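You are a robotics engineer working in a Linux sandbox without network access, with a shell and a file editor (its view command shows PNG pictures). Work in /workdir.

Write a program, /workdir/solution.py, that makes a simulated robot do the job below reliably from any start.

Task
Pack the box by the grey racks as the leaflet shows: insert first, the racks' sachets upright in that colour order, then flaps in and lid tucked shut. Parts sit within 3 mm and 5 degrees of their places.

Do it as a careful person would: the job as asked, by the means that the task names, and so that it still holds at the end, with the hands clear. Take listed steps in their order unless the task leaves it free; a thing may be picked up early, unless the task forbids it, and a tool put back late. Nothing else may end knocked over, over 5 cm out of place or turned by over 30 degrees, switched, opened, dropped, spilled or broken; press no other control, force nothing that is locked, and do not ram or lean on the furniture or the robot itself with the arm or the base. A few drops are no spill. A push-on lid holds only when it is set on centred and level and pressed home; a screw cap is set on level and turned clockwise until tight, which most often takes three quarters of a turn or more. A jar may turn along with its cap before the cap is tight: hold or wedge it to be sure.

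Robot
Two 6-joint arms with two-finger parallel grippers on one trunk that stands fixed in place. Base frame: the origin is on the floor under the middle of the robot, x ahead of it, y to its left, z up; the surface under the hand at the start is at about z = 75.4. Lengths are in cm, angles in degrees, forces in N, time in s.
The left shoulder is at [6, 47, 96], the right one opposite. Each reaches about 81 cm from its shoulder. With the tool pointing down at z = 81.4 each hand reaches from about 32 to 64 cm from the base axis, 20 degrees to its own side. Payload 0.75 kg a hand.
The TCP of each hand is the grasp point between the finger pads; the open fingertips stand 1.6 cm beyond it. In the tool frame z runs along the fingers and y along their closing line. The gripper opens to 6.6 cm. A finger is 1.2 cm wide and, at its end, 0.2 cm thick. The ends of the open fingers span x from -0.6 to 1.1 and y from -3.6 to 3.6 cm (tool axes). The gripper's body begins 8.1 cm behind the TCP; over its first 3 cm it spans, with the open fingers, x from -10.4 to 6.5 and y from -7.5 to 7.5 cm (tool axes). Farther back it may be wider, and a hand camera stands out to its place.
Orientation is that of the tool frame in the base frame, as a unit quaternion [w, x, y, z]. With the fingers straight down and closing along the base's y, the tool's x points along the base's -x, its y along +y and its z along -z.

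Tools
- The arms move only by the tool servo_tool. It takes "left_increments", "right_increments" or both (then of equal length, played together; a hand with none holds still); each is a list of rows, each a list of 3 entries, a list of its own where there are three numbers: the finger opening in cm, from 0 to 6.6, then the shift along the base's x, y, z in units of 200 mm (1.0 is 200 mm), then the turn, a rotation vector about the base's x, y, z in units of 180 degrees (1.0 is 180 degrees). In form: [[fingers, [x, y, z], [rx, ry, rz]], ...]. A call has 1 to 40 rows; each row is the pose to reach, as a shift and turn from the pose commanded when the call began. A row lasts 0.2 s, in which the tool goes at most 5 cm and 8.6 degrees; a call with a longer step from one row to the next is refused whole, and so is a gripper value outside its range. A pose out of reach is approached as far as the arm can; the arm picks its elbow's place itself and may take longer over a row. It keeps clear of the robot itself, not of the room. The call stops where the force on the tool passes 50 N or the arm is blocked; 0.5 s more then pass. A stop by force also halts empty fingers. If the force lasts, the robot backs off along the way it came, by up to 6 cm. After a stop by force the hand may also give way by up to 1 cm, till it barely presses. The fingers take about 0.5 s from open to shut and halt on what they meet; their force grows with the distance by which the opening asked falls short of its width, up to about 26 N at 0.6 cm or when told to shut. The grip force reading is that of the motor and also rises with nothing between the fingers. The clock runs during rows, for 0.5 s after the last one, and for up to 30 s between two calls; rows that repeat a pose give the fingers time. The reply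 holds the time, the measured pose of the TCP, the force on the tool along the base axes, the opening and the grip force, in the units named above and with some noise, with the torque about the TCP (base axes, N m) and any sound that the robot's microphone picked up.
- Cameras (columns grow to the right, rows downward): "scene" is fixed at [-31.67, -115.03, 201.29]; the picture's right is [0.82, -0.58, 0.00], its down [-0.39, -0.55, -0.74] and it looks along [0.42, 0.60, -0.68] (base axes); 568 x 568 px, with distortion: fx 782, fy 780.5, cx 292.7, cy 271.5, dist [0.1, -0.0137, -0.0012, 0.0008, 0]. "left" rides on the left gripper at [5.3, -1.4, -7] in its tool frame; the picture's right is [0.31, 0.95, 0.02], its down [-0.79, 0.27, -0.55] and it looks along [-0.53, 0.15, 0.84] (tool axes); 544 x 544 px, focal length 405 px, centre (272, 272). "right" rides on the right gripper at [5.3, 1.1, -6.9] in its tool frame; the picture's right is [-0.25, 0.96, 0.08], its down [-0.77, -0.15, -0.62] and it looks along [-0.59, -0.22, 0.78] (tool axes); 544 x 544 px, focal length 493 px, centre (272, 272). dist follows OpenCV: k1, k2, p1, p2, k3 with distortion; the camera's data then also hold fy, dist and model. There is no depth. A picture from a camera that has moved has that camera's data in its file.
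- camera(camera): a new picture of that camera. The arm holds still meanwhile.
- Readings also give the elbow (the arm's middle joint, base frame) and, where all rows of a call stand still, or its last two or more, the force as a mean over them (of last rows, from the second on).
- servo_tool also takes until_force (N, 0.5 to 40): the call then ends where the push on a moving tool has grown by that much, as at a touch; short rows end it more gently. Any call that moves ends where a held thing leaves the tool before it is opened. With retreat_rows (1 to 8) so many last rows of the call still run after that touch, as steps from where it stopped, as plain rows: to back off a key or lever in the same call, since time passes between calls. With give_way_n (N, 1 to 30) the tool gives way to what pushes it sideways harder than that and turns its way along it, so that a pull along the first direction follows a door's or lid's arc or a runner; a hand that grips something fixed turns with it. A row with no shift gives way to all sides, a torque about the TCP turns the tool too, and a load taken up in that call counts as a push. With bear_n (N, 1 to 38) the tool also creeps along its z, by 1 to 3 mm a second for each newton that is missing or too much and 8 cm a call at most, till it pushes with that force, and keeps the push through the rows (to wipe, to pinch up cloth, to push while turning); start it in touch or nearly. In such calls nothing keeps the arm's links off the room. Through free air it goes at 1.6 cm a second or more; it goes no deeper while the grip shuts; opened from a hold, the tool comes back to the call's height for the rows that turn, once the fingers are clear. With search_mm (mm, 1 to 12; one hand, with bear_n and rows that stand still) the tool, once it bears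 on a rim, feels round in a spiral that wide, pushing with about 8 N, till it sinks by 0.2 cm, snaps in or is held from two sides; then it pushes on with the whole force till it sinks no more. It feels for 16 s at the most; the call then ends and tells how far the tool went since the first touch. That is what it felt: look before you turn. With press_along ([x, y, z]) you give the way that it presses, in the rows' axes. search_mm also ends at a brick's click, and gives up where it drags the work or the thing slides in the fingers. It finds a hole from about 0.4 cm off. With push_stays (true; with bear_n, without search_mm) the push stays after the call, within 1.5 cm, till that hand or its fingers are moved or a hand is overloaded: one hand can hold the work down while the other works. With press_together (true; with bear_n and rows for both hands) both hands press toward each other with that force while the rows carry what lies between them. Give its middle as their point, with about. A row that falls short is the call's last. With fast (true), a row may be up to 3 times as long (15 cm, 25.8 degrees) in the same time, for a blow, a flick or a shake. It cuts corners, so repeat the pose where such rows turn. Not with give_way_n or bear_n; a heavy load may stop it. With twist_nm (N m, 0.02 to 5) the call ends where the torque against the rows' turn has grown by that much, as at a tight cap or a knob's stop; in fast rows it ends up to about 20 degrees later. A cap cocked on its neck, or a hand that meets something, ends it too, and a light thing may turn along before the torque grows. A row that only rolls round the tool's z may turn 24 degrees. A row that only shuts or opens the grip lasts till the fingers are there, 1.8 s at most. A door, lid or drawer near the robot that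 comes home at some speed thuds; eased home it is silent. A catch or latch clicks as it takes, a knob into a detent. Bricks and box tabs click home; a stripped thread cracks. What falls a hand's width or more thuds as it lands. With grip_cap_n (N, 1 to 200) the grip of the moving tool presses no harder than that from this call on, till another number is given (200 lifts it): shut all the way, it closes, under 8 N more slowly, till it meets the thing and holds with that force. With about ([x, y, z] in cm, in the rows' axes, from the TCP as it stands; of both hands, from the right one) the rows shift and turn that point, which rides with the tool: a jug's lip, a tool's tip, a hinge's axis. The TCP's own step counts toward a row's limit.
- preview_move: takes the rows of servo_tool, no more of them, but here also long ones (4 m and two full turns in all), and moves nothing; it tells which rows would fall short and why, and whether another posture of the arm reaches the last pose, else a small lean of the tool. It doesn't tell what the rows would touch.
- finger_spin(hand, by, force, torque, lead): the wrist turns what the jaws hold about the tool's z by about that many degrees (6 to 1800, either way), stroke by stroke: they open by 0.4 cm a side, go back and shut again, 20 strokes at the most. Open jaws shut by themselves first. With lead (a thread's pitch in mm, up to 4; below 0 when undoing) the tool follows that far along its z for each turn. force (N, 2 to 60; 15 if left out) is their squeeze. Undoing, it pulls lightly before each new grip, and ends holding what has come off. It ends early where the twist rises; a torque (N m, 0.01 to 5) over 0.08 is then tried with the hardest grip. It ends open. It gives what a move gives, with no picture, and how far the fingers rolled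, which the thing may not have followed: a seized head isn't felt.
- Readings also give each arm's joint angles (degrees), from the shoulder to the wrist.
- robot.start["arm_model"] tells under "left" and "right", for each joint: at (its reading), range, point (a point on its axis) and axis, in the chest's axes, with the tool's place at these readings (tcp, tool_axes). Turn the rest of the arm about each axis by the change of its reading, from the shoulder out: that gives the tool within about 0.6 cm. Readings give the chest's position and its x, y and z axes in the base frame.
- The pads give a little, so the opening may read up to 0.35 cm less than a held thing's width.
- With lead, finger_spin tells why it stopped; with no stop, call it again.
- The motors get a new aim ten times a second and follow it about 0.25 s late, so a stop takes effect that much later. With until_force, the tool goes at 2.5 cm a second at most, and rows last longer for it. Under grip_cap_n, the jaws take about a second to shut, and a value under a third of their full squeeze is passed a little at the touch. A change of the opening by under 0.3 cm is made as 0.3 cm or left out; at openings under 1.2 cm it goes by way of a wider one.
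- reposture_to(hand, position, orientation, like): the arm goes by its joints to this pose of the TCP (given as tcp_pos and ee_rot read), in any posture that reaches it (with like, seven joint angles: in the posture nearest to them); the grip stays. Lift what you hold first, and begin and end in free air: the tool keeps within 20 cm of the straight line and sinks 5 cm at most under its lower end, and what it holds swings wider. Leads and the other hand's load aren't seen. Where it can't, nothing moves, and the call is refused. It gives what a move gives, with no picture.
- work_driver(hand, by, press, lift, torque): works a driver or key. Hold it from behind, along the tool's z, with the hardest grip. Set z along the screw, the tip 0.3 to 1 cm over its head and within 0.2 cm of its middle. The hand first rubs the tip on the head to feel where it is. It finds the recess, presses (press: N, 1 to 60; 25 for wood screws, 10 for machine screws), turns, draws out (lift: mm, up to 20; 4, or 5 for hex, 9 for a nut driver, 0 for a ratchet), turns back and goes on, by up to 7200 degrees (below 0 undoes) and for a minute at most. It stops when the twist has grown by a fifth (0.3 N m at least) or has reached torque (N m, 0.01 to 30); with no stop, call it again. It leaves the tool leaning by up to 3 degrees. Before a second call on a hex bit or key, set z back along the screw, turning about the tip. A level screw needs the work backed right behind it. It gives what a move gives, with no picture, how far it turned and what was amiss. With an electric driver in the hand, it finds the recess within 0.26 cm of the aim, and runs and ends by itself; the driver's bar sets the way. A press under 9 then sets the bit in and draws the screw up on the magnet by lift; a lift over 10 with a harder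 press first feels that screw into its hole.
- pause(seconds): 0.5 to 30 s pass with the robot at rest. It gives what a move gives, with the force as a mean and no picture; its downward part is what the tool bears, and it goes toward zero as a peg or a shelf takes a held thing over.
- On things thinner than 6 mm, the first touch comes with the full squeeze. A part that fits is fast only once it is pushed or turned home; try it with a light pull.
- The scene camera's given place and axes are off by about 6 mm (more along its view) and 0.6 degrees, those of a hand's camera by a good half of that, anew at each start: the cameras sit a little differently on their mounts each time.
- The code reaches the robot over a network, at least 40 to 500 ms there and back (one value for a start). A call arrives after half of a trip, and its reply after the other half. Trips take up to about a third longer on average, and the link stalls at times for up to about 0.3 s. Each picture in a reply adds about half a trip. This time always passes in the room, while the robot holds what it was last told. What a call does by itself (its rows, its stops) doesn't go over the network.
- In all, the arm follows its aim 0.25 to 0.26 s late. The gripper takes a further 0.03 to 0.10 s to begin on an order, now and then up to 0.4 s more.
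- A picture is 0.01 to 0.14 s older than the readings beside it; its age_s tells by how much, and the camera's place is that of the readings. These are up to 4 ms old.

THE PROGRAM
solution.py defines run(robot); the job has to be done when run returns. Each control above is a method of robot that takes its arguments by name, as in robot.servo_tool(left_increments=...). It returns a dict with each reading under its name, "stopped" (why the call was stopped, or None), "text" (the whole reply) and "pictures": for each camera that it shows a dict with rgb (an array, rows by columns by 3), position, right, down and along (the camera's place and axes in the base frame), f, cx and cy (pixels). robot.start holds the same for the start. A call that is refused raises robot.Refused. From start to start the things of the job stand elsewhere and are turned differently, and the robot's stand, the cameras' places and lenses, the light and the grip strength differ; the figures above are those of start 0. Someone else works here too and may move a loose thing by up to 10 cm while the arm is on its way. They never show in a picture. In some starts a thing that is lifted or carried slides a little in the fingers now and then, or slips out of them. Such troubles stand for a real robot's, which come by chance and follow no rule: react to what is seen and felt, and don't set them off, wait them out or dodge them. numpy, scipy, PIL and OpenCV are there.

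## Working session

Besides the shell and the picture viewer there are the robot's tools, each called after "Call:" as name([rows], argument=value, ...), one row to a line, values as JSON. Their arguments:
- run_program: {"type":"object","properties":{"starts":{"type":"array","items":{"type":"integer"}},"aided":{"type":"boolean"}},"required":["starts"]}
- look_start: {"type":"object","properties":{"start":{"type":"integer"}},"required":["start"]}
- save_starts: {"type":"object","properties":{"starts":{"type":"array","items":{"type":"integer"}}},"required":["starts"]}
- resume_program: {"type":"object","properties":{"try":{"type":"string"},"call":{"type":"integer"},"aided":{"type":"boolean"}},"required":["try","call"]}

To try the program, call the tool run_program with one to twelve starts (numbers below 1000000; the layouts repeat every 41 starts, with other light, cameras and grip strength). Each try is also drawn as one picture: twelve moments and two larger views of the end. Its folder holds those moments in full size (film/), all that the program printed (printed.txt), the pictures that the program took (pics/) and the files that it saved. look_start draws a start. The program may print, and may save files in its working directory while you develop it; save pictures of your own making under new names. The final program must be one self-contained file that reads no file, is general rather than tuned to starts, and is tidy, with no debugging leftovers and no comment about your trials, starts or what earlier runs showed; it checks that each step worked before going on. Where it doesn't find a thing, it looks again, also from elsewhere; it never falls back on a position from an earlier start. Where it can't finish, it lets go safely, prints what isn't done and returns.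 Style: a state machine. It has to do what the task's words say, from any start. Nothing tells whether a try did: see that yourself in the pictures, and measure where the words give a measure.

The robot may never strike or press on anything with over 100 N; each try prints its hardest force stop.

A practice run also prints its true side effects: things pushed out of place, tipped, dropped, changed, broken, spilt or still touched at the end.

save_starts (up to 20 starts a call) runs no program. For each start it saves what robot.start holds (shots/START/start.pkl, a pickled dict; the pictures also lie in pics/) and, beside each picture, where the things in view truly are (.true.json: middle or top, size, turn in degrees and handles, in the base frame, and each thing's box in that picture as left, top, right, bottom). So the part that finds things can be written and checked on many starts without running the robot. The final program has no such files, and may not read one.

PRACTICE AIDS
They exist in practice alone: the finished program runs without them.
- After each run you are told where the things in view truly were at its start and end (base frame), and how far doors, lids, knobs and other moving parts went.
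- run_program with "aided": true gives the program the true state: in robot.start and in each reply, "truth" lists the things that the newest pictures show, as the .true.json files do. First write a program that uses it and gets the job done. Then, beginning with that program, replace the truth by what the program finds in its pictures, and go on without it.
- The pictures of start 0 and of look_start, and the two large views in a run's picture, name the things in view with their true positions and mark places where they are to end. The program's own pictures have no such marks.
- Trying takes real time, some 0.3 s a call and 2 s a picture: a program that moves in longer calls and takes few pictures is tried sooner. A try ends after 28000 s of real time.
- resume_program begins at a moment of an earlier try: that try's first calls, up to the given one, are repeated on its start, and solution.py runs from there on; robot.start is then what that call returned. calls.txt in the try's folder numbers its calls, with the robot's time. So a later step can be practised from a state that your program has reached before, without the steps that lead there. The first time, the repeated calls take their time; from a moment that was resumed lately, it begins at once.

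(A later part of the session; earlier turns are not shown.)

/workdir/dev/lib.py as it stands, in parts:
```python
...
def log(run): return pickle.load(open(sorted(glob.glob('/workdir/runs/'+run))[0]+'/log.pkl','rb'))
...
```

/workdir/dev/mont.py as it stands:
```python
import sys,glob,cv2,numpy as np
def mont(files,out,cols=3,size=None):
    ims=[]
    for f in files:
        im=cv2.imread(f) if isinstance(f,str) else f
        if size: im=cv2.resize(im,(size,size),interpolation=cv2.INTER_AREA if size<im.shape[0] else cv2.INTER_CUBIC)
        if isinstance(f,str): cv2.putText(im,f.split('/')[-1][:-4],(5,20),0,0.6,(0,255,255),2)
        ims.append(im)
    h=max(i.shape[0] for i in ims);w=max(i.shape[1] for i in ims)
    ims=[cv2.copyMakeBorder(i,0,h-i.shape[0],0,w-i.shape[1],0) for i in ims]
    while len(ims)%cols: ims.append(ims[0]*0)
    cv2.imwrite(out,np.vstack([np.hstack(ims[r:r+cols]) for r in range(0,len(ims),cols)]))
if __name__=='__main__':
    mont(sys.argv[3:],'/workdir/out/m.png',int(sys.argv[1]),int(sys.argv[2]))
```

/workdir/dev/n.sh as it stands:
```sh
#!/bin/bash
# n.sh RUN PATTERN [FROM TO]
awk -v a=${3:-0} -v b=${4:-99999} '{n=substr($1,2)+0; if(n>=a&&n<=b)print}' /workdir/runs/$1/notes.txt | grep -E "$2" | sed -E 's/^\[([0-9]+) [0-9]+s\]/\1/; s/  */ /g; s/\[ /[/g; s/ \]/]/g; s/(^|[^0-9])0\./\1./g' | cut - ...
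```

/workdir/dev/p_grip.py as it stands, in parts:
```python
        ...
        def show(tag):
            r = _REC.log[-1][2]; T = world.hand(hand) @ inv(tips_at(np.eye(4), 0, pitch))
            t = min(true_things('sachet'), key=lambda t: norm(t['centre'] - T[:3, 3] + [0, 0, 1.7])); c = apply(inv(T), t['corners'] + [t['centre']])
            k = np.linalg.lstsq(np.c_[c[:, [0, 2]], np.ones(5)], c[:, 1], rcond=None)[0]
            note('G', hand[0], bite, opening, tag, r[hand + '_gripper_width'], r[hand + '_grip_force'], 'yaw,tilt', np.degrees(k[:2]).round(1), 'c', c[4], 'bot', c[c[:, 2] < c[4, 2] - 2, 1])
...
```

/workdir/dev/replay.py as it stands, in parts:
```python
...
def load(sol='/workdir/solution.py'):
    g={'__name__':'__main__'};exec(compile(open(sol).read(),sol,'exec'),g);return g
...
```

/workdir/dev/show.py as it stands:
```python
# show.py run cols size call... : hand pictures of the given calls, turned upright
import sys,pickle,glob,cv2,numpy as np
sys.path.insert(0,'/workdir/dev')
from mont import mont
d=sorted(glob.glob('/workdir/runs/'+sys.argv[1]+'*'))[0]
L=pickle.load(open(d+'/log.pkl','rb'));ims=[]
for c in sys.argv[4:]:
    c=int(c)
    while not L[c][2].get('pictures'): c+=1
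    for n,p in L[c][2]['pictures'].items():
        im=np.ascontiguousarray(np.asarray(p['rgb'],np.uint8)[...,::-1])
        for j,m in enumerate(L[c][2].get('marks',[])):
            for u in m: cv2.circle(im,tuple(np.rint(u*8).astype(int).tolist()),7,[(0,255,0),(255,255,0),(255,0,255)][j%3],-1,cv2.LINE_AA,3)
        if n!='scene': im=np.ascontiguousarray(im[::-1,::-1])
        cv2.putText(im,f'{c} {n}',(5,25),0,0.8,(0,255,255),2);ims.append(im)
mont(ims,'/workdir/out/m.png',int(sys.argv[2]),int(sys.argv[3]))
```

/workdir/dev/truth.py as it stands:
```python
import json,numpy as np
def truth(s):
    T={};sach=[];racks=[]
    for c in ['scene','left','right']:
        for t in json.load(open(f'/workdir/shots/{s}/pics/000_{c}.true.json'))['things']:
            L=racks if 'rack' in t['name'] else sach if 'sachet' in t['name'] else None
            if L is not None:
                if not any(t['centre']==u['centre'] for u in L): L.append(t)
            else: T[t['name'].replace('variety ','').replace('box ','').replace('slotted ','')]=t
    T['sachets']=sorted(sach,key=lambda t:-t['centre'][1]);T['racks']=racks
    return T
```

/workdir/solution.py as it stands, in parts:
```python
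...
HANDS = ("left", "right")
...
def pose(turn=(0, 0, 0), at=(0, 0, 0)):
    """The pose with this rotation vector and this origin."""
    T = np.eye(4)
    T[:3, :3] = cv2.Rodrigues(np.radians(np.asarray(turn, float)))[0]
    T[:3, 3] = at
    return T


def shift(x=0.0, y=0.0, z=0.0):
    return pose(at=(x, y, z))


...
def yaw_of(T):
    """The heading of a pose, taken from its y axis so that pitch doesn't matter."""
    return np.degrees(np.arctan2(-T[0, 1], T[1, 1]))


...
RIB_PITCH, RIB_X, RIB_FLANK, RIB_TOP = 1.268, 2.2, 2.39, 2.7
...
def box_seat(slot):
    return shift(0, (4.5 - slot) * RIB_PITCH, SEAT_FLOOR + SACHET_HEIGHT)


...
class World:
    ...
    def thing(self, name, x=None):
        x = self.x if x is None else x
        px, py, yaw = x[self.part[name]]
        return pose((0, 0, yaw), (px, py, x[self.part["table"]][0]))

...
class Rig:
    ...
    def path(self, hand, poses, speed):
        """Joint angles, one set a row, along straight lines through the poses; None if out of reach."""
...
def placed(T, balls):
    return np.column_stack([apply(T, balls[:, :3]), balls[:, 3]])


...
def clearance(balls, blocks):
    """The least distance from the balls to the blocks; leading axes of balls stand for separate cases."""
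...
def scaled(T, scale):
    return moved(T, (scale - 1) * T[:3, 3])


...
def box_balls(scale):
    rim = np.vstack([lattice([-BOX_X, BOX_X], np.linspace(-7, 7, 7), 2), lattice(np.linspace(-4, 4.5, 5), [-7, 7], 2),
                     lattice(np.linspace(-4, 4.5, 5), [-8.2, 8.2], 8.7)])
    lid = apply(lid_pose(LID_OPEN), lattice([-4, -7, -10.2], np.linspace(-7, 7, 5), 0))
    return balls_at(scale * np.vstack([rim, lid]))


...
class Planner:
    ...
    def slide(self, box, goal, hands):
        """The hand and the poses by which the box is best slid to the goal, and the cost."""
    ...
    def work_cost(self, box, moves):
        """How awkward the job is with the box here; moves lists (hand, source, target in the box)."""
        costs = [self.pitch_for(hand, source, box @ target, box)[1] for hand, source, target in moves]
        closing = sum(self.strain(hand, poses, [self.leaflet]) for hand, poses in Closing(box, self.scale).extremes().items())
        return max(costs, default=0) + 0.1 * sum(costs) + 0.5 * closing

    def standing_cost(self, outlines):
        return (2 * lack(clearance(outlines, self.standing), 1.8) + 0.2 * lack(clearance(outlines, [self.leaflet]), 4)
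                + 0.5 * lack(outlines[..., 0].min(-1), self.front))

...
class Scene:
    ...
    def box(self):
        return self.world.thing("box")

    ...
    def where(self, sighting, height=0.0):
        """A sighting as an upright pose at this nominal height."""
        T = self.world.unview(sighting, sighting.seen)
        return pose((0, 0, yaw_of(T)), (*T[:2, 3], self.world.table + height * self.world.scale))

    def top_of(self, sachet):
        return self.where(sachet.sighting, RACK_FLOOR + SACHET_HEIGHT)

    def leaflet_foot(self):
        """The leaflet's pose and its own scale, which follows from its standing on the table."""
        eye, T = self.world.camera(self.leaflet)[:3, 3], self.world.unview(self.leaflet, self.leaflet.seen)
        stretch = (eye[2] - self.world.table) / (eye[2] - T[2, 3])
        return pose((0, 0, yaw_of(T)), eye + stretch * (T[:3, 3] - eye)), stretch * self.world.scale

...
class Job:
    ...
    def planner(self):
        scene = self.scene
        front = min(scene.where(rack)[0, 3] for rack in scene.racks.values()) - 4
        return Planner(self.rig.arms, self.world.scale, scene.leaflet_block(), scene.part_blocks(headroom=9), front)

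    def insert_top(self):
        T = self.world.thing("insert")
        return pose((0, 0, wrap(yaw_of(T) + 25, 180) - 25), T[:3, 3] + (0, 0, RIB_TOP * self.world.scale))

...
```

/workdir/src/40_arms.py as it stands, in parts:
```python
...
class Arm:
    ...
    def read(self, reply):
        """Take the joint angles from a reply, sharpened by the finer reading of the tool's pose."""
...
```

Call:
resume_program(try="046_start59", call=89, aided=true)

```text
start 59: the program ran to its end; ended at 263 s after 30 calls; force stops 0; side effects: none; picture: runs/047_start59/film.png
truly, at the start (base frame, cm): variety box middle [47.3, 1.1, 78.3], turned -16.0 degrees; slotted insert middle [55.1, 23.1, 76.5], turned -90.0 degrees; orange sachet middle [42.6, 16.8, 78.8]; orange sachet middle [43.3, -15.9, 78.8]; lemon sachet middle [43.4, 13.8, 78.8]; apple sachet middle [43.1, -21.8, 78.8]; apple sachet middle [43.0, -24.8, 78.8]; berry sachet middle [43.2, -18.9, 78.8]; grape sachet middle [43.6, 19.7, 78.8]; grape sachet middle [43.4, -12.9, 78.8]; variety box left dust flap middle [40.4, 3.3, 82.6], turned to 118.0 degrees (shut 0.0, open 150.0); variety box tuck flap middle [49.7, 9.6, 91.4], turned to 62.0 degrees (shut 10.0, open 80.0); variety box lid middle [49.2, 7.9, 86.1], turned to 115.0 degrees (shut 0.0, open 115.0); variety box right dust flap middle [54.3, -0.6, 82.6], turned to 118.0 degrees (shut 0.0, open 150.0); sachet rack middle [43.6, 19.7, 76.6], turned -92.0 degrees; sachet rack middle [43.2, -18.9, 76.6], turned -92.0 degrees
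truly, at the end (base frame, cm): variety box middle [43.2, 1.8, 78.3], turned -89.0 degrees; slotted insert middle [55.1, 23.1, 76.5], turned -90.0 degrees; orange sachet middle [42.6, 16.8, 78.8]; orange sachet middle [43.3, -15.9, 78.8]; lemon sachet middle [43.7, 25.6, 78.8]; lemon sachet middle [43.4, 13.8, 78.8]; apple sachet middle [43.1, -21.8, 78.8]; apple sachet middle [43.0, -24.8, 78.8]; berry sachet middle [43.7, 22.7, 78.8]; berry sachet middle [43.2, -18.9, 78.8]; grape sachet middle [43.6, 19.7, 78.8]; grape sachet middle [43.4, -12.9, 78.8]; variety box lid middle [43.3, 1.8, 81.6], turned to -0.0 degrees (shut 0.0, open 115.0); variety box tuck flap middle [38.5, 1.8, 80.7], turned to 10.0 degrees (shut 10.0, open 80.0); variety box left dust flap middle [43.4, 7.3, 81.5], turned to 0.9 degrees (shut 0.0, open 150.0); variety box right dust flap middle [43.6, -3.7, 81.5], turned to 0.9 degrees (shut 0.0, open 150.0)
truly, parts that move: variety box left dust flap turns from 0 (shut) to 150 (open) degrees: 118 at the start, -0 to 118 on the way, 0.9 at the end; variety box tuck flap turns from 10 (shut) to 80 (open) degrees: 62 at the start, -4.1 to 62 on the way, 10 at the end; variety box lid turns from 0 (shut) to 115 (open) degrees: 115 at the start, -0 to 115.3 on the way, -0 at the end; variety box right dust flap turns from 0 (shut) to 150 (open) degrees: 118 at the start, -0 to 118 on the way, 0.9 at the end
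```

```bash
cd /workdir && W=150 dev/n.sh 047_start59 "==|TELL|STOP|TEXT" | sed -E 's/\.00//g; s/ flaps.*//'; grep -n camera runs/047_start59/calls.txt | tail -4 | cut -c1-50; python3 - <<'E'
exec(open('/workdir/dev/lib.py').read())
L=log('047_start59');c=[str(i) for i,l in enumerate(L) if l[0]=='camera'];print(c)
import os;os.system('python3 dev/show.py 047_start59 4 400 '+' '.join(c))
E
```

```text
0 == tuck_lid
6 TELL l [6.19 -.2 6.2] lid 29.10 b 38 w  G 3.50 lean 0 [42.6, 1.5, 78.3] -89 0
7 TELL r [-7.58 .17 7.92] lid 9.60 b 38 w 4.59 G  lean 9 [42.6, 1.5, 78.3] -89 0
8 TELL r [-6.82 .13 7.78] lid 9.60 b 38 w 4.59 G .20 lean 9 [42.6, 1.5, 78.3] -89 0
9 TELL r [-6.52 .24 7.68] lid 9.10 b 38 w 4.59 G  lean 9 [42.7, 1.5, 78.3] -89 0
10 TELL r [-6.19 .13 7.61] lid 8.90 b 41.80 w 4.59 G .10 lean 9 [42.7, 1.5, 78.3] -90 0
11 TELL r [-6.11 .21 7.59] lid 8.90 b 47 w 4.62 G .90 lean 9 [42.8, 1.6, 78.3] -90 0
12 TELL r [-5.28 .12 7.53] lid 12 b 78.20 w 4.62 G .50 lean 16 [42.8, 1.6, 78.3] -90 0
13 TEXT heard: thud
13 TELL r [-4.68 .15 7.55] lid 13.30 b 98.80 w 4.62 G 1 lean 19 [42.9, 1.5, 78.3] -90 0 thud
15 TEXT heard: thud
15 TELL r [-4.67 .13 8.06] lid 16 b 98.70 w 4.62 G .90 lean 12 [42.9, 1.6, 78.3] -90 0 thud
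16 TELL r [-4.63 .18 7.96] lid 13 b 97.20 w 4.62 G .70 lean 7 [42.9, 1.6, 78.3] -90 0
17 TEXT heard: thud
17 TELL r [-4.77 .28 8.12] lid 10.10 b 90.10 w 4.62 G 1.10 lean 2 [43.0, 1.6, 78.3] -90 0 thud
19 TELL r [-4.75 .34 8.04] lid 10.30 b 90.40 w 4.62 G 1.30 lean 7 [43.0, 1.6, 78.3] -89 0
20 TELL r [-4.53 .43 8.37] lid 12.10 b 104.10 w 2.89 G 4.30 lean 8 [43.4, 1.7, 78.3] -88 0
22 TELL r [-4.48 .36 7.77] lid 8.90 b 102.60 w 2.89 G 3.60 lean 10 [43.4, 1.8, 78.4] -89 0
23 TELL r [-4.7 .37 6.99] lid 2.90 b 92.70 w 2.89 G 3.20 lean 11 [43.7, 1.8, 78.3] -87 0
25 TELL r [-4.96 .48 7.] lid 2.30 b 92.30 w 4.11 G .60 lean 11 [43.2, 1.7, 78.3] -90 0
26 TELL r [-4.8 .12 9.68] lid 2.20 b 92 w 4.11 G .10 lean 8 [43.1, 1.6, 78.3] -89 0
27 TELL l [7.92 9.51 11.16] lid 2.20 b 92 w  G 3.20 lean -0 [43.1, 1.6, 78.3] -89 0
27 == press_lid
29 TEXT heard: thud, thud
29 TELL r [-4.34 .28 7.3] lid - b 90 w 1.89 G .30 lean 0 [43.3, 1.9, 78.3] -89 0 thud, thud
30 TELL r [-4.35 .14 11.14] lid - b 90 w 1.89 G .10 lean 0 [43.2, 1.8, 78.3] -89 0
30 == done
103:103 226.1 s camera
107:107 231.9 s camera
110:110 240.4 s camera
113:113 244.4 s camera
['14', '18', '21', '24']
```

View /workdir/out/m.png

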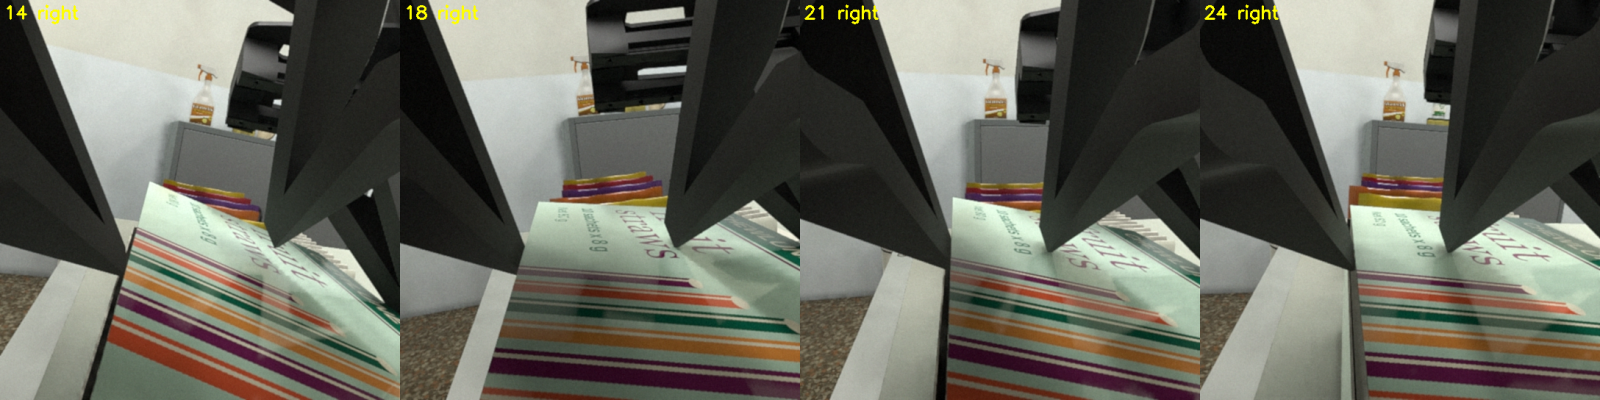

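```bash
cd /workdir && cat src/60_scene.py; sed -n 95,163p src/20_shapes.py | grep -n -E "BOX|LID"
```

```text
# ---------------------------------------------------------------- the scene

@dataclass
class Sighting:
    """A pose as a camera saw it, so that it gains from all that is learnt of the arm later."""
    hand: str
    joints: np.ndarray
    seen: np.ndarray


@dataclass(eq=False)
class Sachet:
    hand: str
    hue: float
    sighting: Sighting
    rack_slot: int
    colour: str = None
    slot: int = None
    status: str = "racked"        # then "held" and "packed", or "lost"
    offset: tuple = (0.0, 0.0)    # of its top edge from where it belongs, along and across the slot
    retaken: int = 0


OCTAHEDRON = 1.25 * np.vstack([np.eye(3), -np.eye(3)])


class Scene:
    """Knows where everything is, looks at it and takes the hands safely past it."""

    def __init__(self, rig):
        self.rig, self.world = rig, rig.world
        self.racks, self.sachets, self.known = {}, [], set()
        self.leaflet = self.insert_in_box = None
        self.loads = {hand: np.zeros((0, 4)) for hand in HANDS}
        self.shapes = {"box": EMPTY_BOX, "insert": INSERT}
        self.lid = LID_OPEN

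    @property
    def box(self):
        return self.world.thing("box")

    def in_box(self, T):
        return self.box @ scaled(T, self.world.scale)

    def where(self, sighting, height=0.0):
        """A sighting as an upright pose at this nominal height."""
        T = self.world.unview(sighting, sighting.seen)
        return pose((0, 0, yaw_of(T)), (*T[:2, 3], self.world.table + height * self.world.scale))

    def top_of(self, sachet):
        return self.where(sachet.sighting, RACK_FLOOR + SACHET_HEIGHT)

    def leaflet_foot(self):
        """The leaflet's pose and its own scale, which follows from its standing on the table."""
        eye, T = self.world.camera(self.leaflet)[:3, 3], self.world.unview(self.leaflet, self.leaflet.seen)
        stretch = (eye[2] - self.world.table) / (eye[2] - T[2, 3])
        return pose((0, 0, yaw_of(T)), eye + stretch * (T[:3, 3] - eye)), stretch * self.world.scale

    # -- what is in the way

    def leaflet_block(self):
        foot, scale = self.leaflet_foot()
        return block(foot @ rot_y(LEAFLET_LEAN), (0, -LEAFLET_Y * scale, 0), (4, LEAFLET_Y * scale, LEAFLET_TOP * scale))

    def part_blocks(self, headroom=0.0):
        """The racks and the parts that stand outside the box."""
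        blocks = [block(self.where(rack), (-4, -7.8, 0), (4, 7.8, 3)) for rack in self.racks.values()]
        blocks += [block(self.top_of(sachet), (-4.7, -0.3, -6), (4.7, 0.3, headroom))
                   for sachet in self.sachets if sachet.status == "racked"]
        if "insert" in self.known:
            blocks.append(block(self.world.thing("insert"), (-5, -6.8, 0), (5, 6.8, 2.8 + headroom)))
        return blocks

    def obstacles(self, hand):
        other, scale = OTHER[hand], self.world.scale
        blocks = self.part_blocks() + [block(shift(z=self.world.table), (0, -90, -9), (90, 90, 0))]
        blocks += [block(shift(*ball[:3]), (0, 0, 0), (0, 0, 0), ball[3] + 1)
                   for ball in placed(self.world.hand(other), self.balls(other))]
        if self.leaflet:
            blocks.append(self.leaflet_block())
        if "box" in self.known:
            blocks += [block(self.box, scale * np.array([-5.3, -8.2, 0]), scale * np.array([5.3, 8.2, 8.8])),
                       lid_block(self.box, scale, self.lid)]
        else:
            blocks.append(block(shift(z=self.world.table), (28, -20, 0), (70, 25, 18)))
        return blocks

    def balls(self, hand):
        return np.vstack([hand_balls(self.rig.arms[hand].width), self.loads[hand]])

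    def travel(self, hand, goal, *then, **how):
        """Take a hand to the goal by the clearest of several ways, then straight through further poses."""
        here, arm, balls, blocks = self.world.hand(hand), self.rig.arms[hand], self.balls(hand), self.obstacles(hand)
        pitch = -np.degrees(np.arcsin((here[2, 0] + goal[2, 0]) / 2))
        yaw = np.mean([wrap(yaw_of(T) + 50 * SIDE[hand]) for T in (here, goal)]) - 50 * SIDE[hand]
        middle = shift(*(here[:3, 3] + goal[:3, 3]) / 2) @ pointing(yaw, pitch)
        routes = [[middle, goal]]
        for rise, back in itertools.product((0, 4, 9, 15), (0, 6, 12)):
            top = max(here[2, 3], goal[2, 3]) + rise
            routes.append([moved(T, (x, 0, top - T[2, 3])) for T, x in ((here, 0), (middle, -back), (goal, 0))] + [goal])

        def cost(route):
            way = along([here] + route)
            room = clearance(np.array([placed(T, balls) for T in way]), blocks)
            return lack(room, 1.6).sum() + 0.03 * len(way) + 10 * lack(min(map(arm.slack_in_reach, way)), 0.7)

        for route in sorted(routes, key=cost)[:4]:
            if self.rig.path(hand, route, 16) is not None:
                if cost(route) > 3: note('  TIGHT travel', hand, float(cost(route)))  #D
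                return self.rig.move(hand, *route, *then, **how)
        raise Trouble(f"the {hand} hand finds no way")

    def park(self, hand):
        y = self.where(self.racks[hand])[1, 3] + SIDE[hand] * 8
        self.travel(hand, shift(25, y, 104) @ pointing(0, 0), opening=None if len(self.loads[hand]) else 6.6)

    # -- looking

    def aimed(self, hand, target, distance, heading, pitch):
        """The tool pose whose camera sees the target between the fingertips, along this heading."""
        eye = self.rig.arms[hand].mount[:3, 3]
        ray = unit([0.9, 0, 1.6] - eye)
        x, y, _ = apply(pointing(0, pitch), ray)
        turn = pointing(heading - np.degrees(np.arctan2(y, x)), pitch)
        return shift(*target - apply(turn, eye + distance * ray)) @ turn

    def face(self, hand, target, views, avoid=()):
        """Take the first of the views (distance, heading, pitch) that has room and is within reach."""
        blocks, arm = self.obstacles(hand) + list(avoid), self.rig.arms[hand]
        poses = [self.aimed(hand, target, *view) for view in views]
        costs = [lack(clearance(placed(T, hand_balls(6.6)), blocks), 2) + lack(arm.slack_in_reach(T), 2) + 0.02 * i
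                 for i, T in enumerate(poses)]
        if min(costs) > 2.5:
            raise Trouble(f"the {hand} hand has no room for a view")
        self.travel(hand, poses[np.argmin(costs)], opening=6.6)

    def look(self, hand):
        return self.past_other_hand(self.rig.look(hand))

    def past_other_hand(self, picture):
        other = OTHER[picture.hand]
        balls = placed(inv(self.world.camera(picture)) @ self.world.hand(other), hand_balls(self.rig.arms[other].width))
        return picture.without(*(ball[:3] + ball[3] * OCTAHEDRON for ball in balls if ball[2] > 2 * ball[3]))

    def spot(self, name, picture, reach=0.0, turn=40):
        """Learn a thing's place from a picture, searching within reach if it isn't where it was."""
        world, shape = self.world, self.shapes[name]
        if name == "box" and name in self.known and world.measure(name, picture, shape, 0.74 if reach else 0.6):
            return True
        if not reach:
            return False
        fit, quality = search_shape(picture, shape, world.view(picture, world.thing(name)),
                                    (reach, reach, 0, 0, 0, turn), PAST_INSERT if name == "insert" else None)
        note('  search', name, float(quality))  #D
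        if quality < 0.66:
            return False
        if name not in self.known or not world.measure(name, picture, shape, fit.support - 0.06, (3, 2, 1.2), fit.pose):
            world.put(name, world.unview(picture, fit.pose), 3)
            return name not in self.known or bool(world.measure(name, picture, shape, 0.66, (3, 2, 1.2), fit.pose))
        return True

    def locate(self, name, hand, distance=27, heading=0, pitch=-5):
        """Look at the box or the insert until it is where it was expected, in the middle of the picture."""
        height, misses = 7 if name == "box" else 1.5, 0
        for _ in range(6):
            before = self.world.thing(name)
            aside = [(0, 0), (0, 0), (0, 8), (0, -8), (-8, 0), (8, 0)][misses]
            views = itertools.product(distance + 7 * bool(misses) + np.array([0, 4, -3, 8]),
                                      heading - SIDE[hand] * np.array([0, 25, 50]), pitch + np.array([0, 10, 20, 30]))
            self.face(hand, before[:3, 3] + (*aside, height), views)
            if not self.spot(name, self.look(hand), 12):
                misses += 1
            elif norm(gap(before, self.world.thing(name))[0]) < 2.5 and not misses:
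                return self.world.thing(name)
            else:
                misses = 0
        raise Trouble(f"the {name} can't be seen")

    def find_rack(self, hand, slots=range(5)):
        """Look for a rack from the front, where its slots can be counted; they hold sachets in these slots."""
        spots = [(x, SIDE[hand] * y) for x, y in ((39, 21), (39, 31), (39, 10), (47, 21), (32, 21), (46, 32), (46, 10))]
        if hand in self.racks:
            spots.insert(0, self.where(self.racks[hand])[:2, 3])
        for x, y in spots:
            self.travel(hand, shift(x - 12, y, 106) @ pointing(0, -8), opening=6.6)
            picture = self.look(hand)
            below = self.world.view(picture, shift(x, y, self.world.table))
            seen, quality = search_rack(picture, below, (15, 12, 0, 0, 0, 45), slots)
            note('  rack', hand, float(quality))  #D
            if quality > 0.7:
                self.racks[hand] = Sighting(hand, picture.joints, seen)
                return
        raise Trouble(f"the {hand} rack can't be found")

    def find(self, name, hands, guess):
        """Search for the box or the insert round a guess until two pictures agree."""
        world, turn = self.world, 180 if name == "box" else 90
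        for aside, hand in itertools.product(((0, 0), (-6, 0), (6, 0), (0, 8), (0, -8)), hands):
            world.put(name, shift(*guess + (*aside, 0)), 3)
            self.park(OTHER[hand])
            for distance in (36, 30, 33):
                before = world.thing(name)
                views = itertools.product((distance, distance + 5), (0, -SIDE[hand] * 30), (-5, 8, 20))
                self.face(hand, before[:3, 3] + (0, 0, 5 if name == "box" else 1), views)
                if not self.spot(name, self.look(hand), 12, turn):
                    break
                by, turned = gap(before, world.thing(name))
                if distance != 36 and norm(by) < 2 and abs(wrap(turned[2], 2 * turn)) < 8:
                    self.known.add(name)
                    return hand
        raise Trouble(f"the {name} can't be found")

    def rack_views(self, hand, slots=range(5)):
        """The sachets that one view of a rack after the other shows, at a slant so that their faces are seen."""
        for heading, pitch in ((55, 5), (70, 12), (40, 15)):
            rack = self.where(self.racks[hand])
            views = itertools.product((29, 33), yaw_of(rack) + SIDE[hand] * heading * np.array([-1, -0.7, 1]), [pitch])
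            self.face(hand, rack[:3, 3] + (0, 0, 4), views)
            picture, found = self.look(hand), []
            seen, quality = search_rack(picture, self.world.view(picture, rack), (1.8, 1.2, 0, 0, 0, 5), slots)
            note('  rack', hand, float(quality), difference(self.world.view(picture, rack), seen))  #D
            if quality < 0.5:
                continue
            self.racks[hand] = Sighting(hand, picture.joints, seen)
            for slot, out in enumerate((0.5, 0, 0, 0, -0.5)):
                seat, spans = seen @ rack_seat(slot) @ shift(y=out), (2.7, 1.1 + abs(out), 0, 0, 0, 8)
                T, quality = max((search_sachet(picture, hue, seat, spans) for hue in HUES.values()), key=lambda m: m[1])
                hue, _ = hue_at(picture, apply(T, SACHET_BORDER))
                note('  sachet', hand, slot, float(quality), float(hue)); mark(picture, T)  #D
                if quality > 0.25:
                    found.append(Sachet(hand, hue, Sighting(hand, picture.joints, T), slot))
            yield found

    def find_sachets(self, hand):
        for found in self.rack_views(hand):
            if len(found) == 5:
                return found
        raise Trouble(f"the {hand} rack doesn't show five sachets")

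    def find_in_rack(self, wanted):
        """Look over a rack anew, in case it or its sachets have moved. Tells whether the wanted sachet is in it."""
        others = [s for s in self.sachets if s.hand == wanted.hand and s.status == "racked" and s is not wanted]
        slots = [sachet.rack_slot for sachet in others + [wanted]]
        self.find_rack(wanted.hand, slots)
        for found in self.rack_views(wanted.hand, slots):
            for sachet in others + [wanted]:
                alike = [seen for seen in found if abs(wrap(seen.hue - sachet.hue)) < 0.6 * hue_tolerance(sachet.hue)[0]]
                if alike:
                    seen = min(alike, key=lambda seen: abs(seen.rack_slot - sachet.rack_slot))
                    found.remove(seen)
                    sachet.sighting, sachet.rack_slot = seen.sighting, seen.rack_slot
            if alike:
                return True
        return False

    def view_leaflet(self, foot, point, heading, pitch):
        views = [(distance, heading, pitch) for distance in (38, 34, 42)]
        self.face("right", apply(foot, on_leaflet(point * [0.8, 1] - [0, 5])), views)
        return self.look("right")

    def read_leaflet(self):
        """The colour order, from the icons in the corners of the leaflet's steps 3 to 7."""
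        icons = np.array([[(1 - step % 4) * LEAFLET_CELL + 1.15, LEAFLET_ROWS[step // 4] - 1] for step in range(2, 7)])
        window, world = lattice(np.arange(-0.9, 1, 0.07), np.arange(-0.9, 1, 0.07), 0)[:, :2], self.world
        guess = shift(*self.where(self.racks["right"])[:3, 3] + (10, -10, 0))
        for aside, heading, pitch in ((0, 0, 35), (5, -10, 40), (-5, 10, 30), (0, -20, 35), (10, 0, 42), (-10, 0, 28)):
            picture, hues = self.view_leaflet(guess @ shift(y=aside), icons.mean(0), heading, pitch), {}
            fit, quality = search_shape(picture, LEAFLET, world.view(picture, guess), (7, 12, 3, 0, 0, 12), PAST_LEAFLET)
            note('  leaflet', float(quality)); mark(picture, fit.pose, LEAFLET)  #D
            if quality < 0.62:
                continue
            self.leaflet = Sighting("right", picture.joints, fit.pose)
            for looks_left in (3, 2, 1, 0):
                for i, icon in enumerate(icons):
                    points = apply(fit.pose, on_leaflet(icon + window))
                    if fit.support > 0.62 and picture.shows(picture.project(points)).all():
                        hues.setdefault(i, icon_hue(picture, points))
                hidden = [icon for i, icon in enumerate(icons) if i not in hues]
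                if not hidden or not looks_left:
                    break
                picture = self.view_leaflet(self.leaflet_foot()[0], hidden[0], heading, pitch)
                expected = world.view(picture, world.unview(self.leaflet, self.leaflet.seen))
                fit, _ = search_shape(picture, LEAFLET, expected, (0, 3, 3, 0, 0, 0), tries=3)
                note('  leaflet again', float(fit.support)); mark(picture, fit.pose, LEAFLET)  #D
            if not hidden:
                hues = [hues[i] for i in range(5)]
                order = name_colours(hues, 1)
                note('  icons', np.array(hues))  #D
                if all(abs(wrap(hue - HUES[name])) < 0.7 * hue_tolerance(hue)[0] for hue, name in zip(hues, order)):
                    return order
        raise Trouble("the leaflet can't be read")
10:    return Shape(edges, faces + (BOX_WALLS if in_box else []), 0.5)
56:EMPTY_BOX = box_shape(empty=True)
57:OPEN_BOX = box_shape()
58:BOX_AND_LID = box_shape(flaps=None)
59:BOX_BODY = Shape(box_shape(lid=None, flaps=None).edges, box_shape(lid=(12, TUCK_OPEN), flaps=None).faces)
```

```bash
cd /workdir && cat dev/show.py dev/mont.py; for s in 41 49 45 75 46 74; do echo -n "$s: "; W=150 dev/n.sh 046_start$s "^\[[0-9]+ [0-9]+s\] +lid" | cut -c1-16 | tr '\n' ';'; echo; done; W=120 dev/n.sh 046_start75 "==|TELL|TROUB|TIGHT|measure box" 72 112 | sed -E 's/\.00//g; s/ L \[.*//; s/\] ->.*//' | head -24;  W=120 dev/n.sh 046_start46 "==|TROUB|TIGHT" 60 200 | tr '\n' ';'
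```

```text
# show.py run cols size call... : hand pictures of the given calls, turned upright
import sys,pickle,glob,cv2,numpy as np
sys.path.insert(0,'/workdir/dev')
from mont import mont
d=sorted(glob.glob('/workdir/runs/'+sys.argv[1]+'*'))[0]
L=pickle.load(open(d+'/log.pkl','rb'));ims=[]
for c in sys.argv[4:]:
    c=int(c)
    while not L[c][2].get('pictures'): c+=1
    for n,p in L[c][2]['pictures'].items():
        im=np.ascontiguousarray(np.asarray(p['rgb'],np.uint8)[...,::-1])
        for j,m in enumerate(L[c][2].get('marks',[])):
            for u in m: cv2.circle(im,tuple(np.rint(u*8).astype(int).tolist()),7,[(0,255,0),(255,255,0),(255,0,255)][j%3],-1,cv2.LINE_AA,3)
        if n!='scene': im=np.ascontiguousarray(im[::-1,::-1])
        cv2.putText(im,f'{c} {n}',(5,25),0,0.8,(0,255,255),2);ims.append(im)
mont(ims,'/workdir/out/m.png',int(sys.argv[2]),int(sys.argv[3]))
import sys,glob,cv2,numpy as np
def mont(files,out,cols=3,size=None):
    ims=[]
    for f in files:
        im=cv2.imread(f) if isinstance(f,str) else f
        if size: im=cv2.resize(im,(size,size),interpolation=cv2.INTER_AREA if size<im.shape[0] else cv2.INTER_CUBIC)
        if isinstance(f,str): cv2.putText(im,f.split('/')[-1][:-4],(5,20),0,0.6,(0,255,255),2)
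        ims.append(im)
    h=max(i.shape[0] for i in ims);w=max(i.shape[1] for i in ims)
    ims=[cv2.copyMakeBorder(i,0,h-i.shape[0],0,w-i.shape[1],0) for i in ims]
    while len(ims)%cols: ims.append(ims[0]*0)
    cv2.imwrite(out,np.vstack([np.hstack(ims[r:r+cols]) for r in range(0,len(ims),cols)]))
if __name__=='__main__':
    mont(sys.argv[3:],'/workdir/out/m.png',int(sys.argv[1]),int(sys.argv[2]))
41: 79 lid 2 .60 [.5;
49: 81 lid 37 .58 [.;110 lid 12 .30 [;140 lid 83 .35 [;151 lid 74 .58 [;162 lid 21 .46 [;169 lid 21 .46 [;
45: 83 lid 35 .55 [.;
75: 79 lid 56 .66 [.;96 lid 38 .56 [.;
46: 85 lid 74 .43 [.;102 lid 74 .77 [;119 lid 30 .72 [;
74: 85 lid 27 .66 [.;114 lid 18 .75 [;143 lid 17 .74 [;172 lid 17 .70 [;
72 TELL l [-.57 5.67 6.98] lid 42.80 b 38 flaps 11.50 16.90 [42.6, -.7, 78.8] -88 0
73 TELL r [-2.17 -7.33 11.97] lid 36.10 b 38 flaps 13.50 13.50 [43.1, 1.6, 78.8] -86 0
74 TELL l [-.74 7.34 8.3] lid 36.20 b 38 flaps 13.50 13.50 [43.1, 1.7, 78.8] -86 0
75 TELL l [-.24 14.18 14.44] lid 36.50 b 38 flaps 13.70 13.70 [43.0, 1.7, 78.8] -86 0
76 TELL r [-2.53 -7.86 7.25] lid 55.10 b 38 flaps 25.80 25.80 [43.2, 1.9, 78.8] -86 0
77 TELL r [-2.58 -7.75 13.18] lid 55.10 b 38 flaps 25.80 25.80 [43.2, 1.9, 78.8] -86 0
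77 == check_lid
79 measure box right FAIL -> [43.1 -1.12 .22] z 75.75 k .967
79 measure box right FAIL -> [43.1 -1.12 .22] z 75.75 k .967
79 measure box right .85 158 [-.43 -.09 -.2 .06 .28 .4
79 == lower_lid
83 TELL r [-2.29 -6.29 6.69] lid 58 b 38.10 flaps 28.90 - [43.7, 4.0, 78.8] -86 0 thud
84 TELL l [2.76 4.22 9.89] lid 43.30 b 20 flaps 17.20 - [42.1, 4.5, 78.8] -73 0
85 TELL l [3.36 3.81 9.32] lid 42.70 b 20 flaps 16.90 - [42.1, 4.5, 78.8] -72 0
86 TELL l [4.2 3.68 9.26] lid 42.20 b 20 flaps 16.60 - [42.0, 4.6, 78.8] -71 0
87 TELL l [4.49 3.72 9.37] lid 42.10 b 20 flaps 16.50 - [42.0, 4.7, 78.8] -71 0
88 TELL r [-3.89 -11.46 13.33] lid 3.60 b 32.30 flaps 2 2 [42.2, 4.7, 78.8] -68 0
89 TELL l [4.02 3.72 7.99] lid 24.70 b 35.60 flaps 8.90 5 [42.2, 4.7, 78.8] -68 0
90 TELL r [-1.29 -6.55 12.26] lid 25.30 b 35.60 flaps 9.10 5.10 [42.2, 4.7, 78.8] -68 0
91 TELL l [5.02 6.98 10.1] lid 25.30 b 35.60 flaps 9.10 5.10 [42.2, 4.7, 78.8] -68 0
92 TELL l [7.13 13.46 16.32] lid 25.30 b 35.60 flaps 9.10 5.10 [42.2, 4.7, 78.8] -68 0 thud, thud
93 TELL r [-1.4 -6.36 7.63] lid 5.90 b 35.60 flaps 2.70 2.70 [42.2, 4.7, 78.8] -68 0
94 TELL r [-1.53 -6.1 13.53] lid 24.20 b 35.60 flaps 8.70 4.90 [42.3, 4.5, 78.8] -68 0
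94 == check_lid
64 == check_flaps;68 == lower_lid;83 == check_lid;85 == lower_lid;100 == check_lid;102 == lower_lid;117 == check_lid;119 == tuck_lid;119 TROUBLE the right hand finds no way;119 == recover;124 == check_lid;124 TROUBLE the right hand has no room for a view;124 == recover;129 == check_lid;129 TROUBLE the right hand has no room for a view;129 == recover;134 == check_lid;134 TROUBLE the right hand has no room for a view;134 == recover;134 == recover;
```

```bash
cd /workdir && cat dev/replay.py; W=110 dev/n.sh 046_start56 "rack|sachet|plan|search|TIGHT" 0 56 | tr '\n' ';'; cat > /tmp/a.py <<'E'
exec(open('dev/lib.py').read())
L=log('046_start56')
for i,(n,k,r) in enumerate(L[:57]):
    t=[(x['name'][-4:],x['centre'][:2],x['yaw']) for x in r.get('truth',[]) if x['name'].endswith(('rack','variety box')) and x['centre'][1]>-15]
    if i in(0,2,20,41,46,49,50,51): print(i,n,t)
E
python3 /tmp/a.py
```

```text
import pickle,glob,numpy as np
class Fake:
    replay=True;Refused=RuntimeError
    def __init__(s,L): s.start=L[0][2];s.it=iter(L[1:])
    def __getattr__(s,name):
        def call(**k):
            n,_,r=next(s.it);assert n==name,(n,name);return r
        return call
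def load(sol='/workdir/solution.py'):
    g={'__name__':'__main__'};exec(compile(open(sol).read(),sol,'exec'),g);return g
def play(g,run):
    L=pickle.load(open(sorted(glob.glob('/workdir/runs/'+run))[0]+'/log.pkl','rb'));g['run'](Fake(L));return L
3 rack left .58;5 rack left .64;7 rack left .94;9 rack right .64;11 rack right .82;20 search box .87;22 search box .87;35 search insert .83;37 search insert .83;39 rack left .76 [.6 -. . . . .];39 sachet left 0 .57 -.97;39 sachet left 1 .81 24.45;39 sachet left 2 .73 98.44;39 sachet left 3 .79 4.34;39 sachet left 4 .91 49.38;41 rack right .73 [-.6 . -. -. -. 5.];41 sachet right 0 .62 -73.36;41 sachet right 1 .82 26.32;41 sachet right 2 .63 48.34;41 sachet right 3 .48 -88.62;41 sachet right 4 .36 109.97;41 plan right [41. -1.] -.00;0 start [(' box', [49.1, -6.8], -112.0)]
2 servo_tool [(' box', [49.1, -6.8], -112.0), ('rack', [40.4, 9.1], -65.0)]
20 camera [(' box', [49.1, -6.8], -112.0)]
41 camera [(' box', [49.1, -6.8], -112.0), ('rack', [40.4, 9.1], -65.0)]
46 camera [(' box', [49.1, -6.8], -112.0)]
49 servo_tool [(' box', [48.8, -6.6], -112.0), ('rack', [40.4, 9.1], -65.0)]
50 servo_tool [(' box', [41.0, -1.1], -90.0), ('rack', [38.0, 14.0], -80.0)]
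51 servo_tool [(' box', [40.7, -0.5], -90.0), ('rack', [38.1, 14.5], -83.0)]
```

```bash
cd /workdir && grep plan runs/044_start15/notes.txt; cat dev/plantest.py | head -40; cat > /tmp/a.py <<'E'
import sys;sys.path.insert(0,'/workdir/dev')
from replay import *
import io
np.set_printoptions(precision=2,suppress=True)
g=load('/workdir/runs/046_start56/solution.py')
globals().update({k:v for k,v in g.items() if not k.startswith('__')})
S=pickle.load(open('/workdir/runs/046_start56/snaps.pkl','rb'))
job=g['_U'](io.BytesIO(S[41][1])).load();sc=job.scene
print([(sc.where(r)[:2,3],yaw_of(sc.where(r))) for r in sc.racks.values()],sc.box[:2,3],job.world.thing('insert')[:2,3],sc.leaflet_foot()[0][:2,3],yaw_of(sc.leaflet_foot()[0]))
P=job.planner();scale=job.world.scale
moves=[(s.hand,sc.top_of(s),scaled(box_seat(s.slot),scale)) for s in sc.sachets]+[("left",job.insert_top(),shift(z=RIB_TOP))]
for x,y,a in((41,-1,0),(33,-3,0),(32,-4,10),(33,-5,20),(35,-6,25),(38,-7,20),(30,-3,20),(31,-4,25),(49,-7,-22)):
    B=pose((0,0,a),(x,y,sc.box[2,3]));o=placed(B,box_balls(scale))
    print(x,y,a,'clear %.1f stand %.1f work %.1f slide %.1f'%(clearance(o,P.standing),P.standing_cost(o),P.work_cost(B,moves),P.slide(sc.box,B,HANDS)[2]))
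E
python3 /tmp/a.py
```

```text
[41 62s]   plan right [41. -6.] -10.00
exec(open('/workdir/dev/lib.py').read())
from multiprocessing import Pool
import time
ORDER=['orange','yellow','green','red','purple']
def one(s):
    t0=time.time();T=truth(s);S=T['sachets']
    if len(S)<10: return None
    st=start(s);arms={h:Arm(st,h) for h in HANDS};b=T['box'];k=b['size'][0]/14;z=b['centre'][2]-3.3*k
    B=pose((0,0,b['yaw']+90),b['centre'][:2]+[z]);I=pose((0,0,wrap(T['insert']['yaw']+90+20,180)-20),T['insert']['centre'][:2]+[z])
    stand=[block(I,[-5,-6.8,0],[5,6.8,12])];moves=[('left',I@shift(z=2.7),shift(z=2.8))];used=set();R=[]
    for h,g in zip(HANDS,(S[:5],S[5:])):
        c=np.array([t['centre'] for t in g]);d=np.median(-np.diff(c,axis=0),0);Rk=pose((0,0,np.degrees(np.arctan2(-d[0],d[1]))),[*c.mean(0)[:2],z]);R.append(Rk)
        l=apply(inv(Rk),c);stand.append(block(Rk,[l[:,0].min()-4.7,-7.8*k,0],[l[:,0].max()+4.7,7.8*k,16]))
        for t,p in zip(g,l):
            slot=2*ORDER.index(NAME[t['name'].split()[0]]);slot+=slot in used;used.add(slot)
            moves.append((h,Rk@shift(p[0],p[1],6.7*k),scaled(box_seat(slot),k)))
    lf=T.get('leaflet') or (survey(s)[2]['leaflet'] if s in SURVEYED else None)
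    Lf,kl=(pose((0,0,lf['yaw']+90),lf['centre'][:2]+[z])@shift(-lf['size'][1]/2),lf['size'][0]/42.4) if lf else (shift(*(R[1][:3,3]+[9,-11,0])),1)
    leaf=block(Lf@rot_y(15),[0,-21.2*kl,0],[4,21.2*kl,30.6*kl])
    P=Planner(arms,k,leaf,stand,min(r[0,3] for r in R)-4)
    r=P.place_for(B,moves,HANDS,1);G=r[1][-1] if r else B
    pc=[P.pitch_for(h,a,G@t,G) for h,a,t in moves]
    sl=min(arms[h].slack_in_reach(tips_at(G@t,0,p[0],-9)) for (h,a,t),p in zip(moves,pc))
    return '%d (%.0f %.0f %.0f)>(%.0f %.0f %.0f) %s p%d c%.1f sl%.1f room%.1f slide%.1f'%(s,*B[:2,3],yaw_of(B),*G[:2,3],yaw_of(G),r and r[0][0],max(p[0] for p in pc),max(p[1] for p in pc),sl,clearance(placed(G,box_balls(k)),P.standing),P.slide(B,G,HANDS)[2] if r else 0)
print(*filter(None,Pool(2).map(one,range(40))),sep='\n')
[(array([41.16,  8.94]), np.float64(22.906417834761054)), (array([ 41.63, -33.83]), np.float64(-6.087886121531439))] [49.16 -7.22] [54.52 10.34] [ 54.38 -41.64] 3.3356628210438317
41 -1 0 clear -1.0 stand 16.8 work 10.6 slide 19.3
33 -3 0 clear 0.0 stand 49.4 work 11.5 slide 9.6
32 -4 10 clear -0.0 stand 71.7 work 19.0 slide 8.3
33 -5 20 clear -0.2 stand 72.7 work 920.2 slide 9.3
35 -6 25 clear 0.8 stand 49.5 work 3674.2 slide 8.9
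38 -7 20 clear -0.4 stand 29.5 work 4260.4 slide 10.6
30 -3 20 clear 0.2 stand 108.3 work 64.1 slide 9.5
31 -4 25 clear 0.3 stand 98.7 work 715.1 slide 8.5
49 -7 -22 clear 1.4 stand 0.5 work 7559.6 slide 0.1
```

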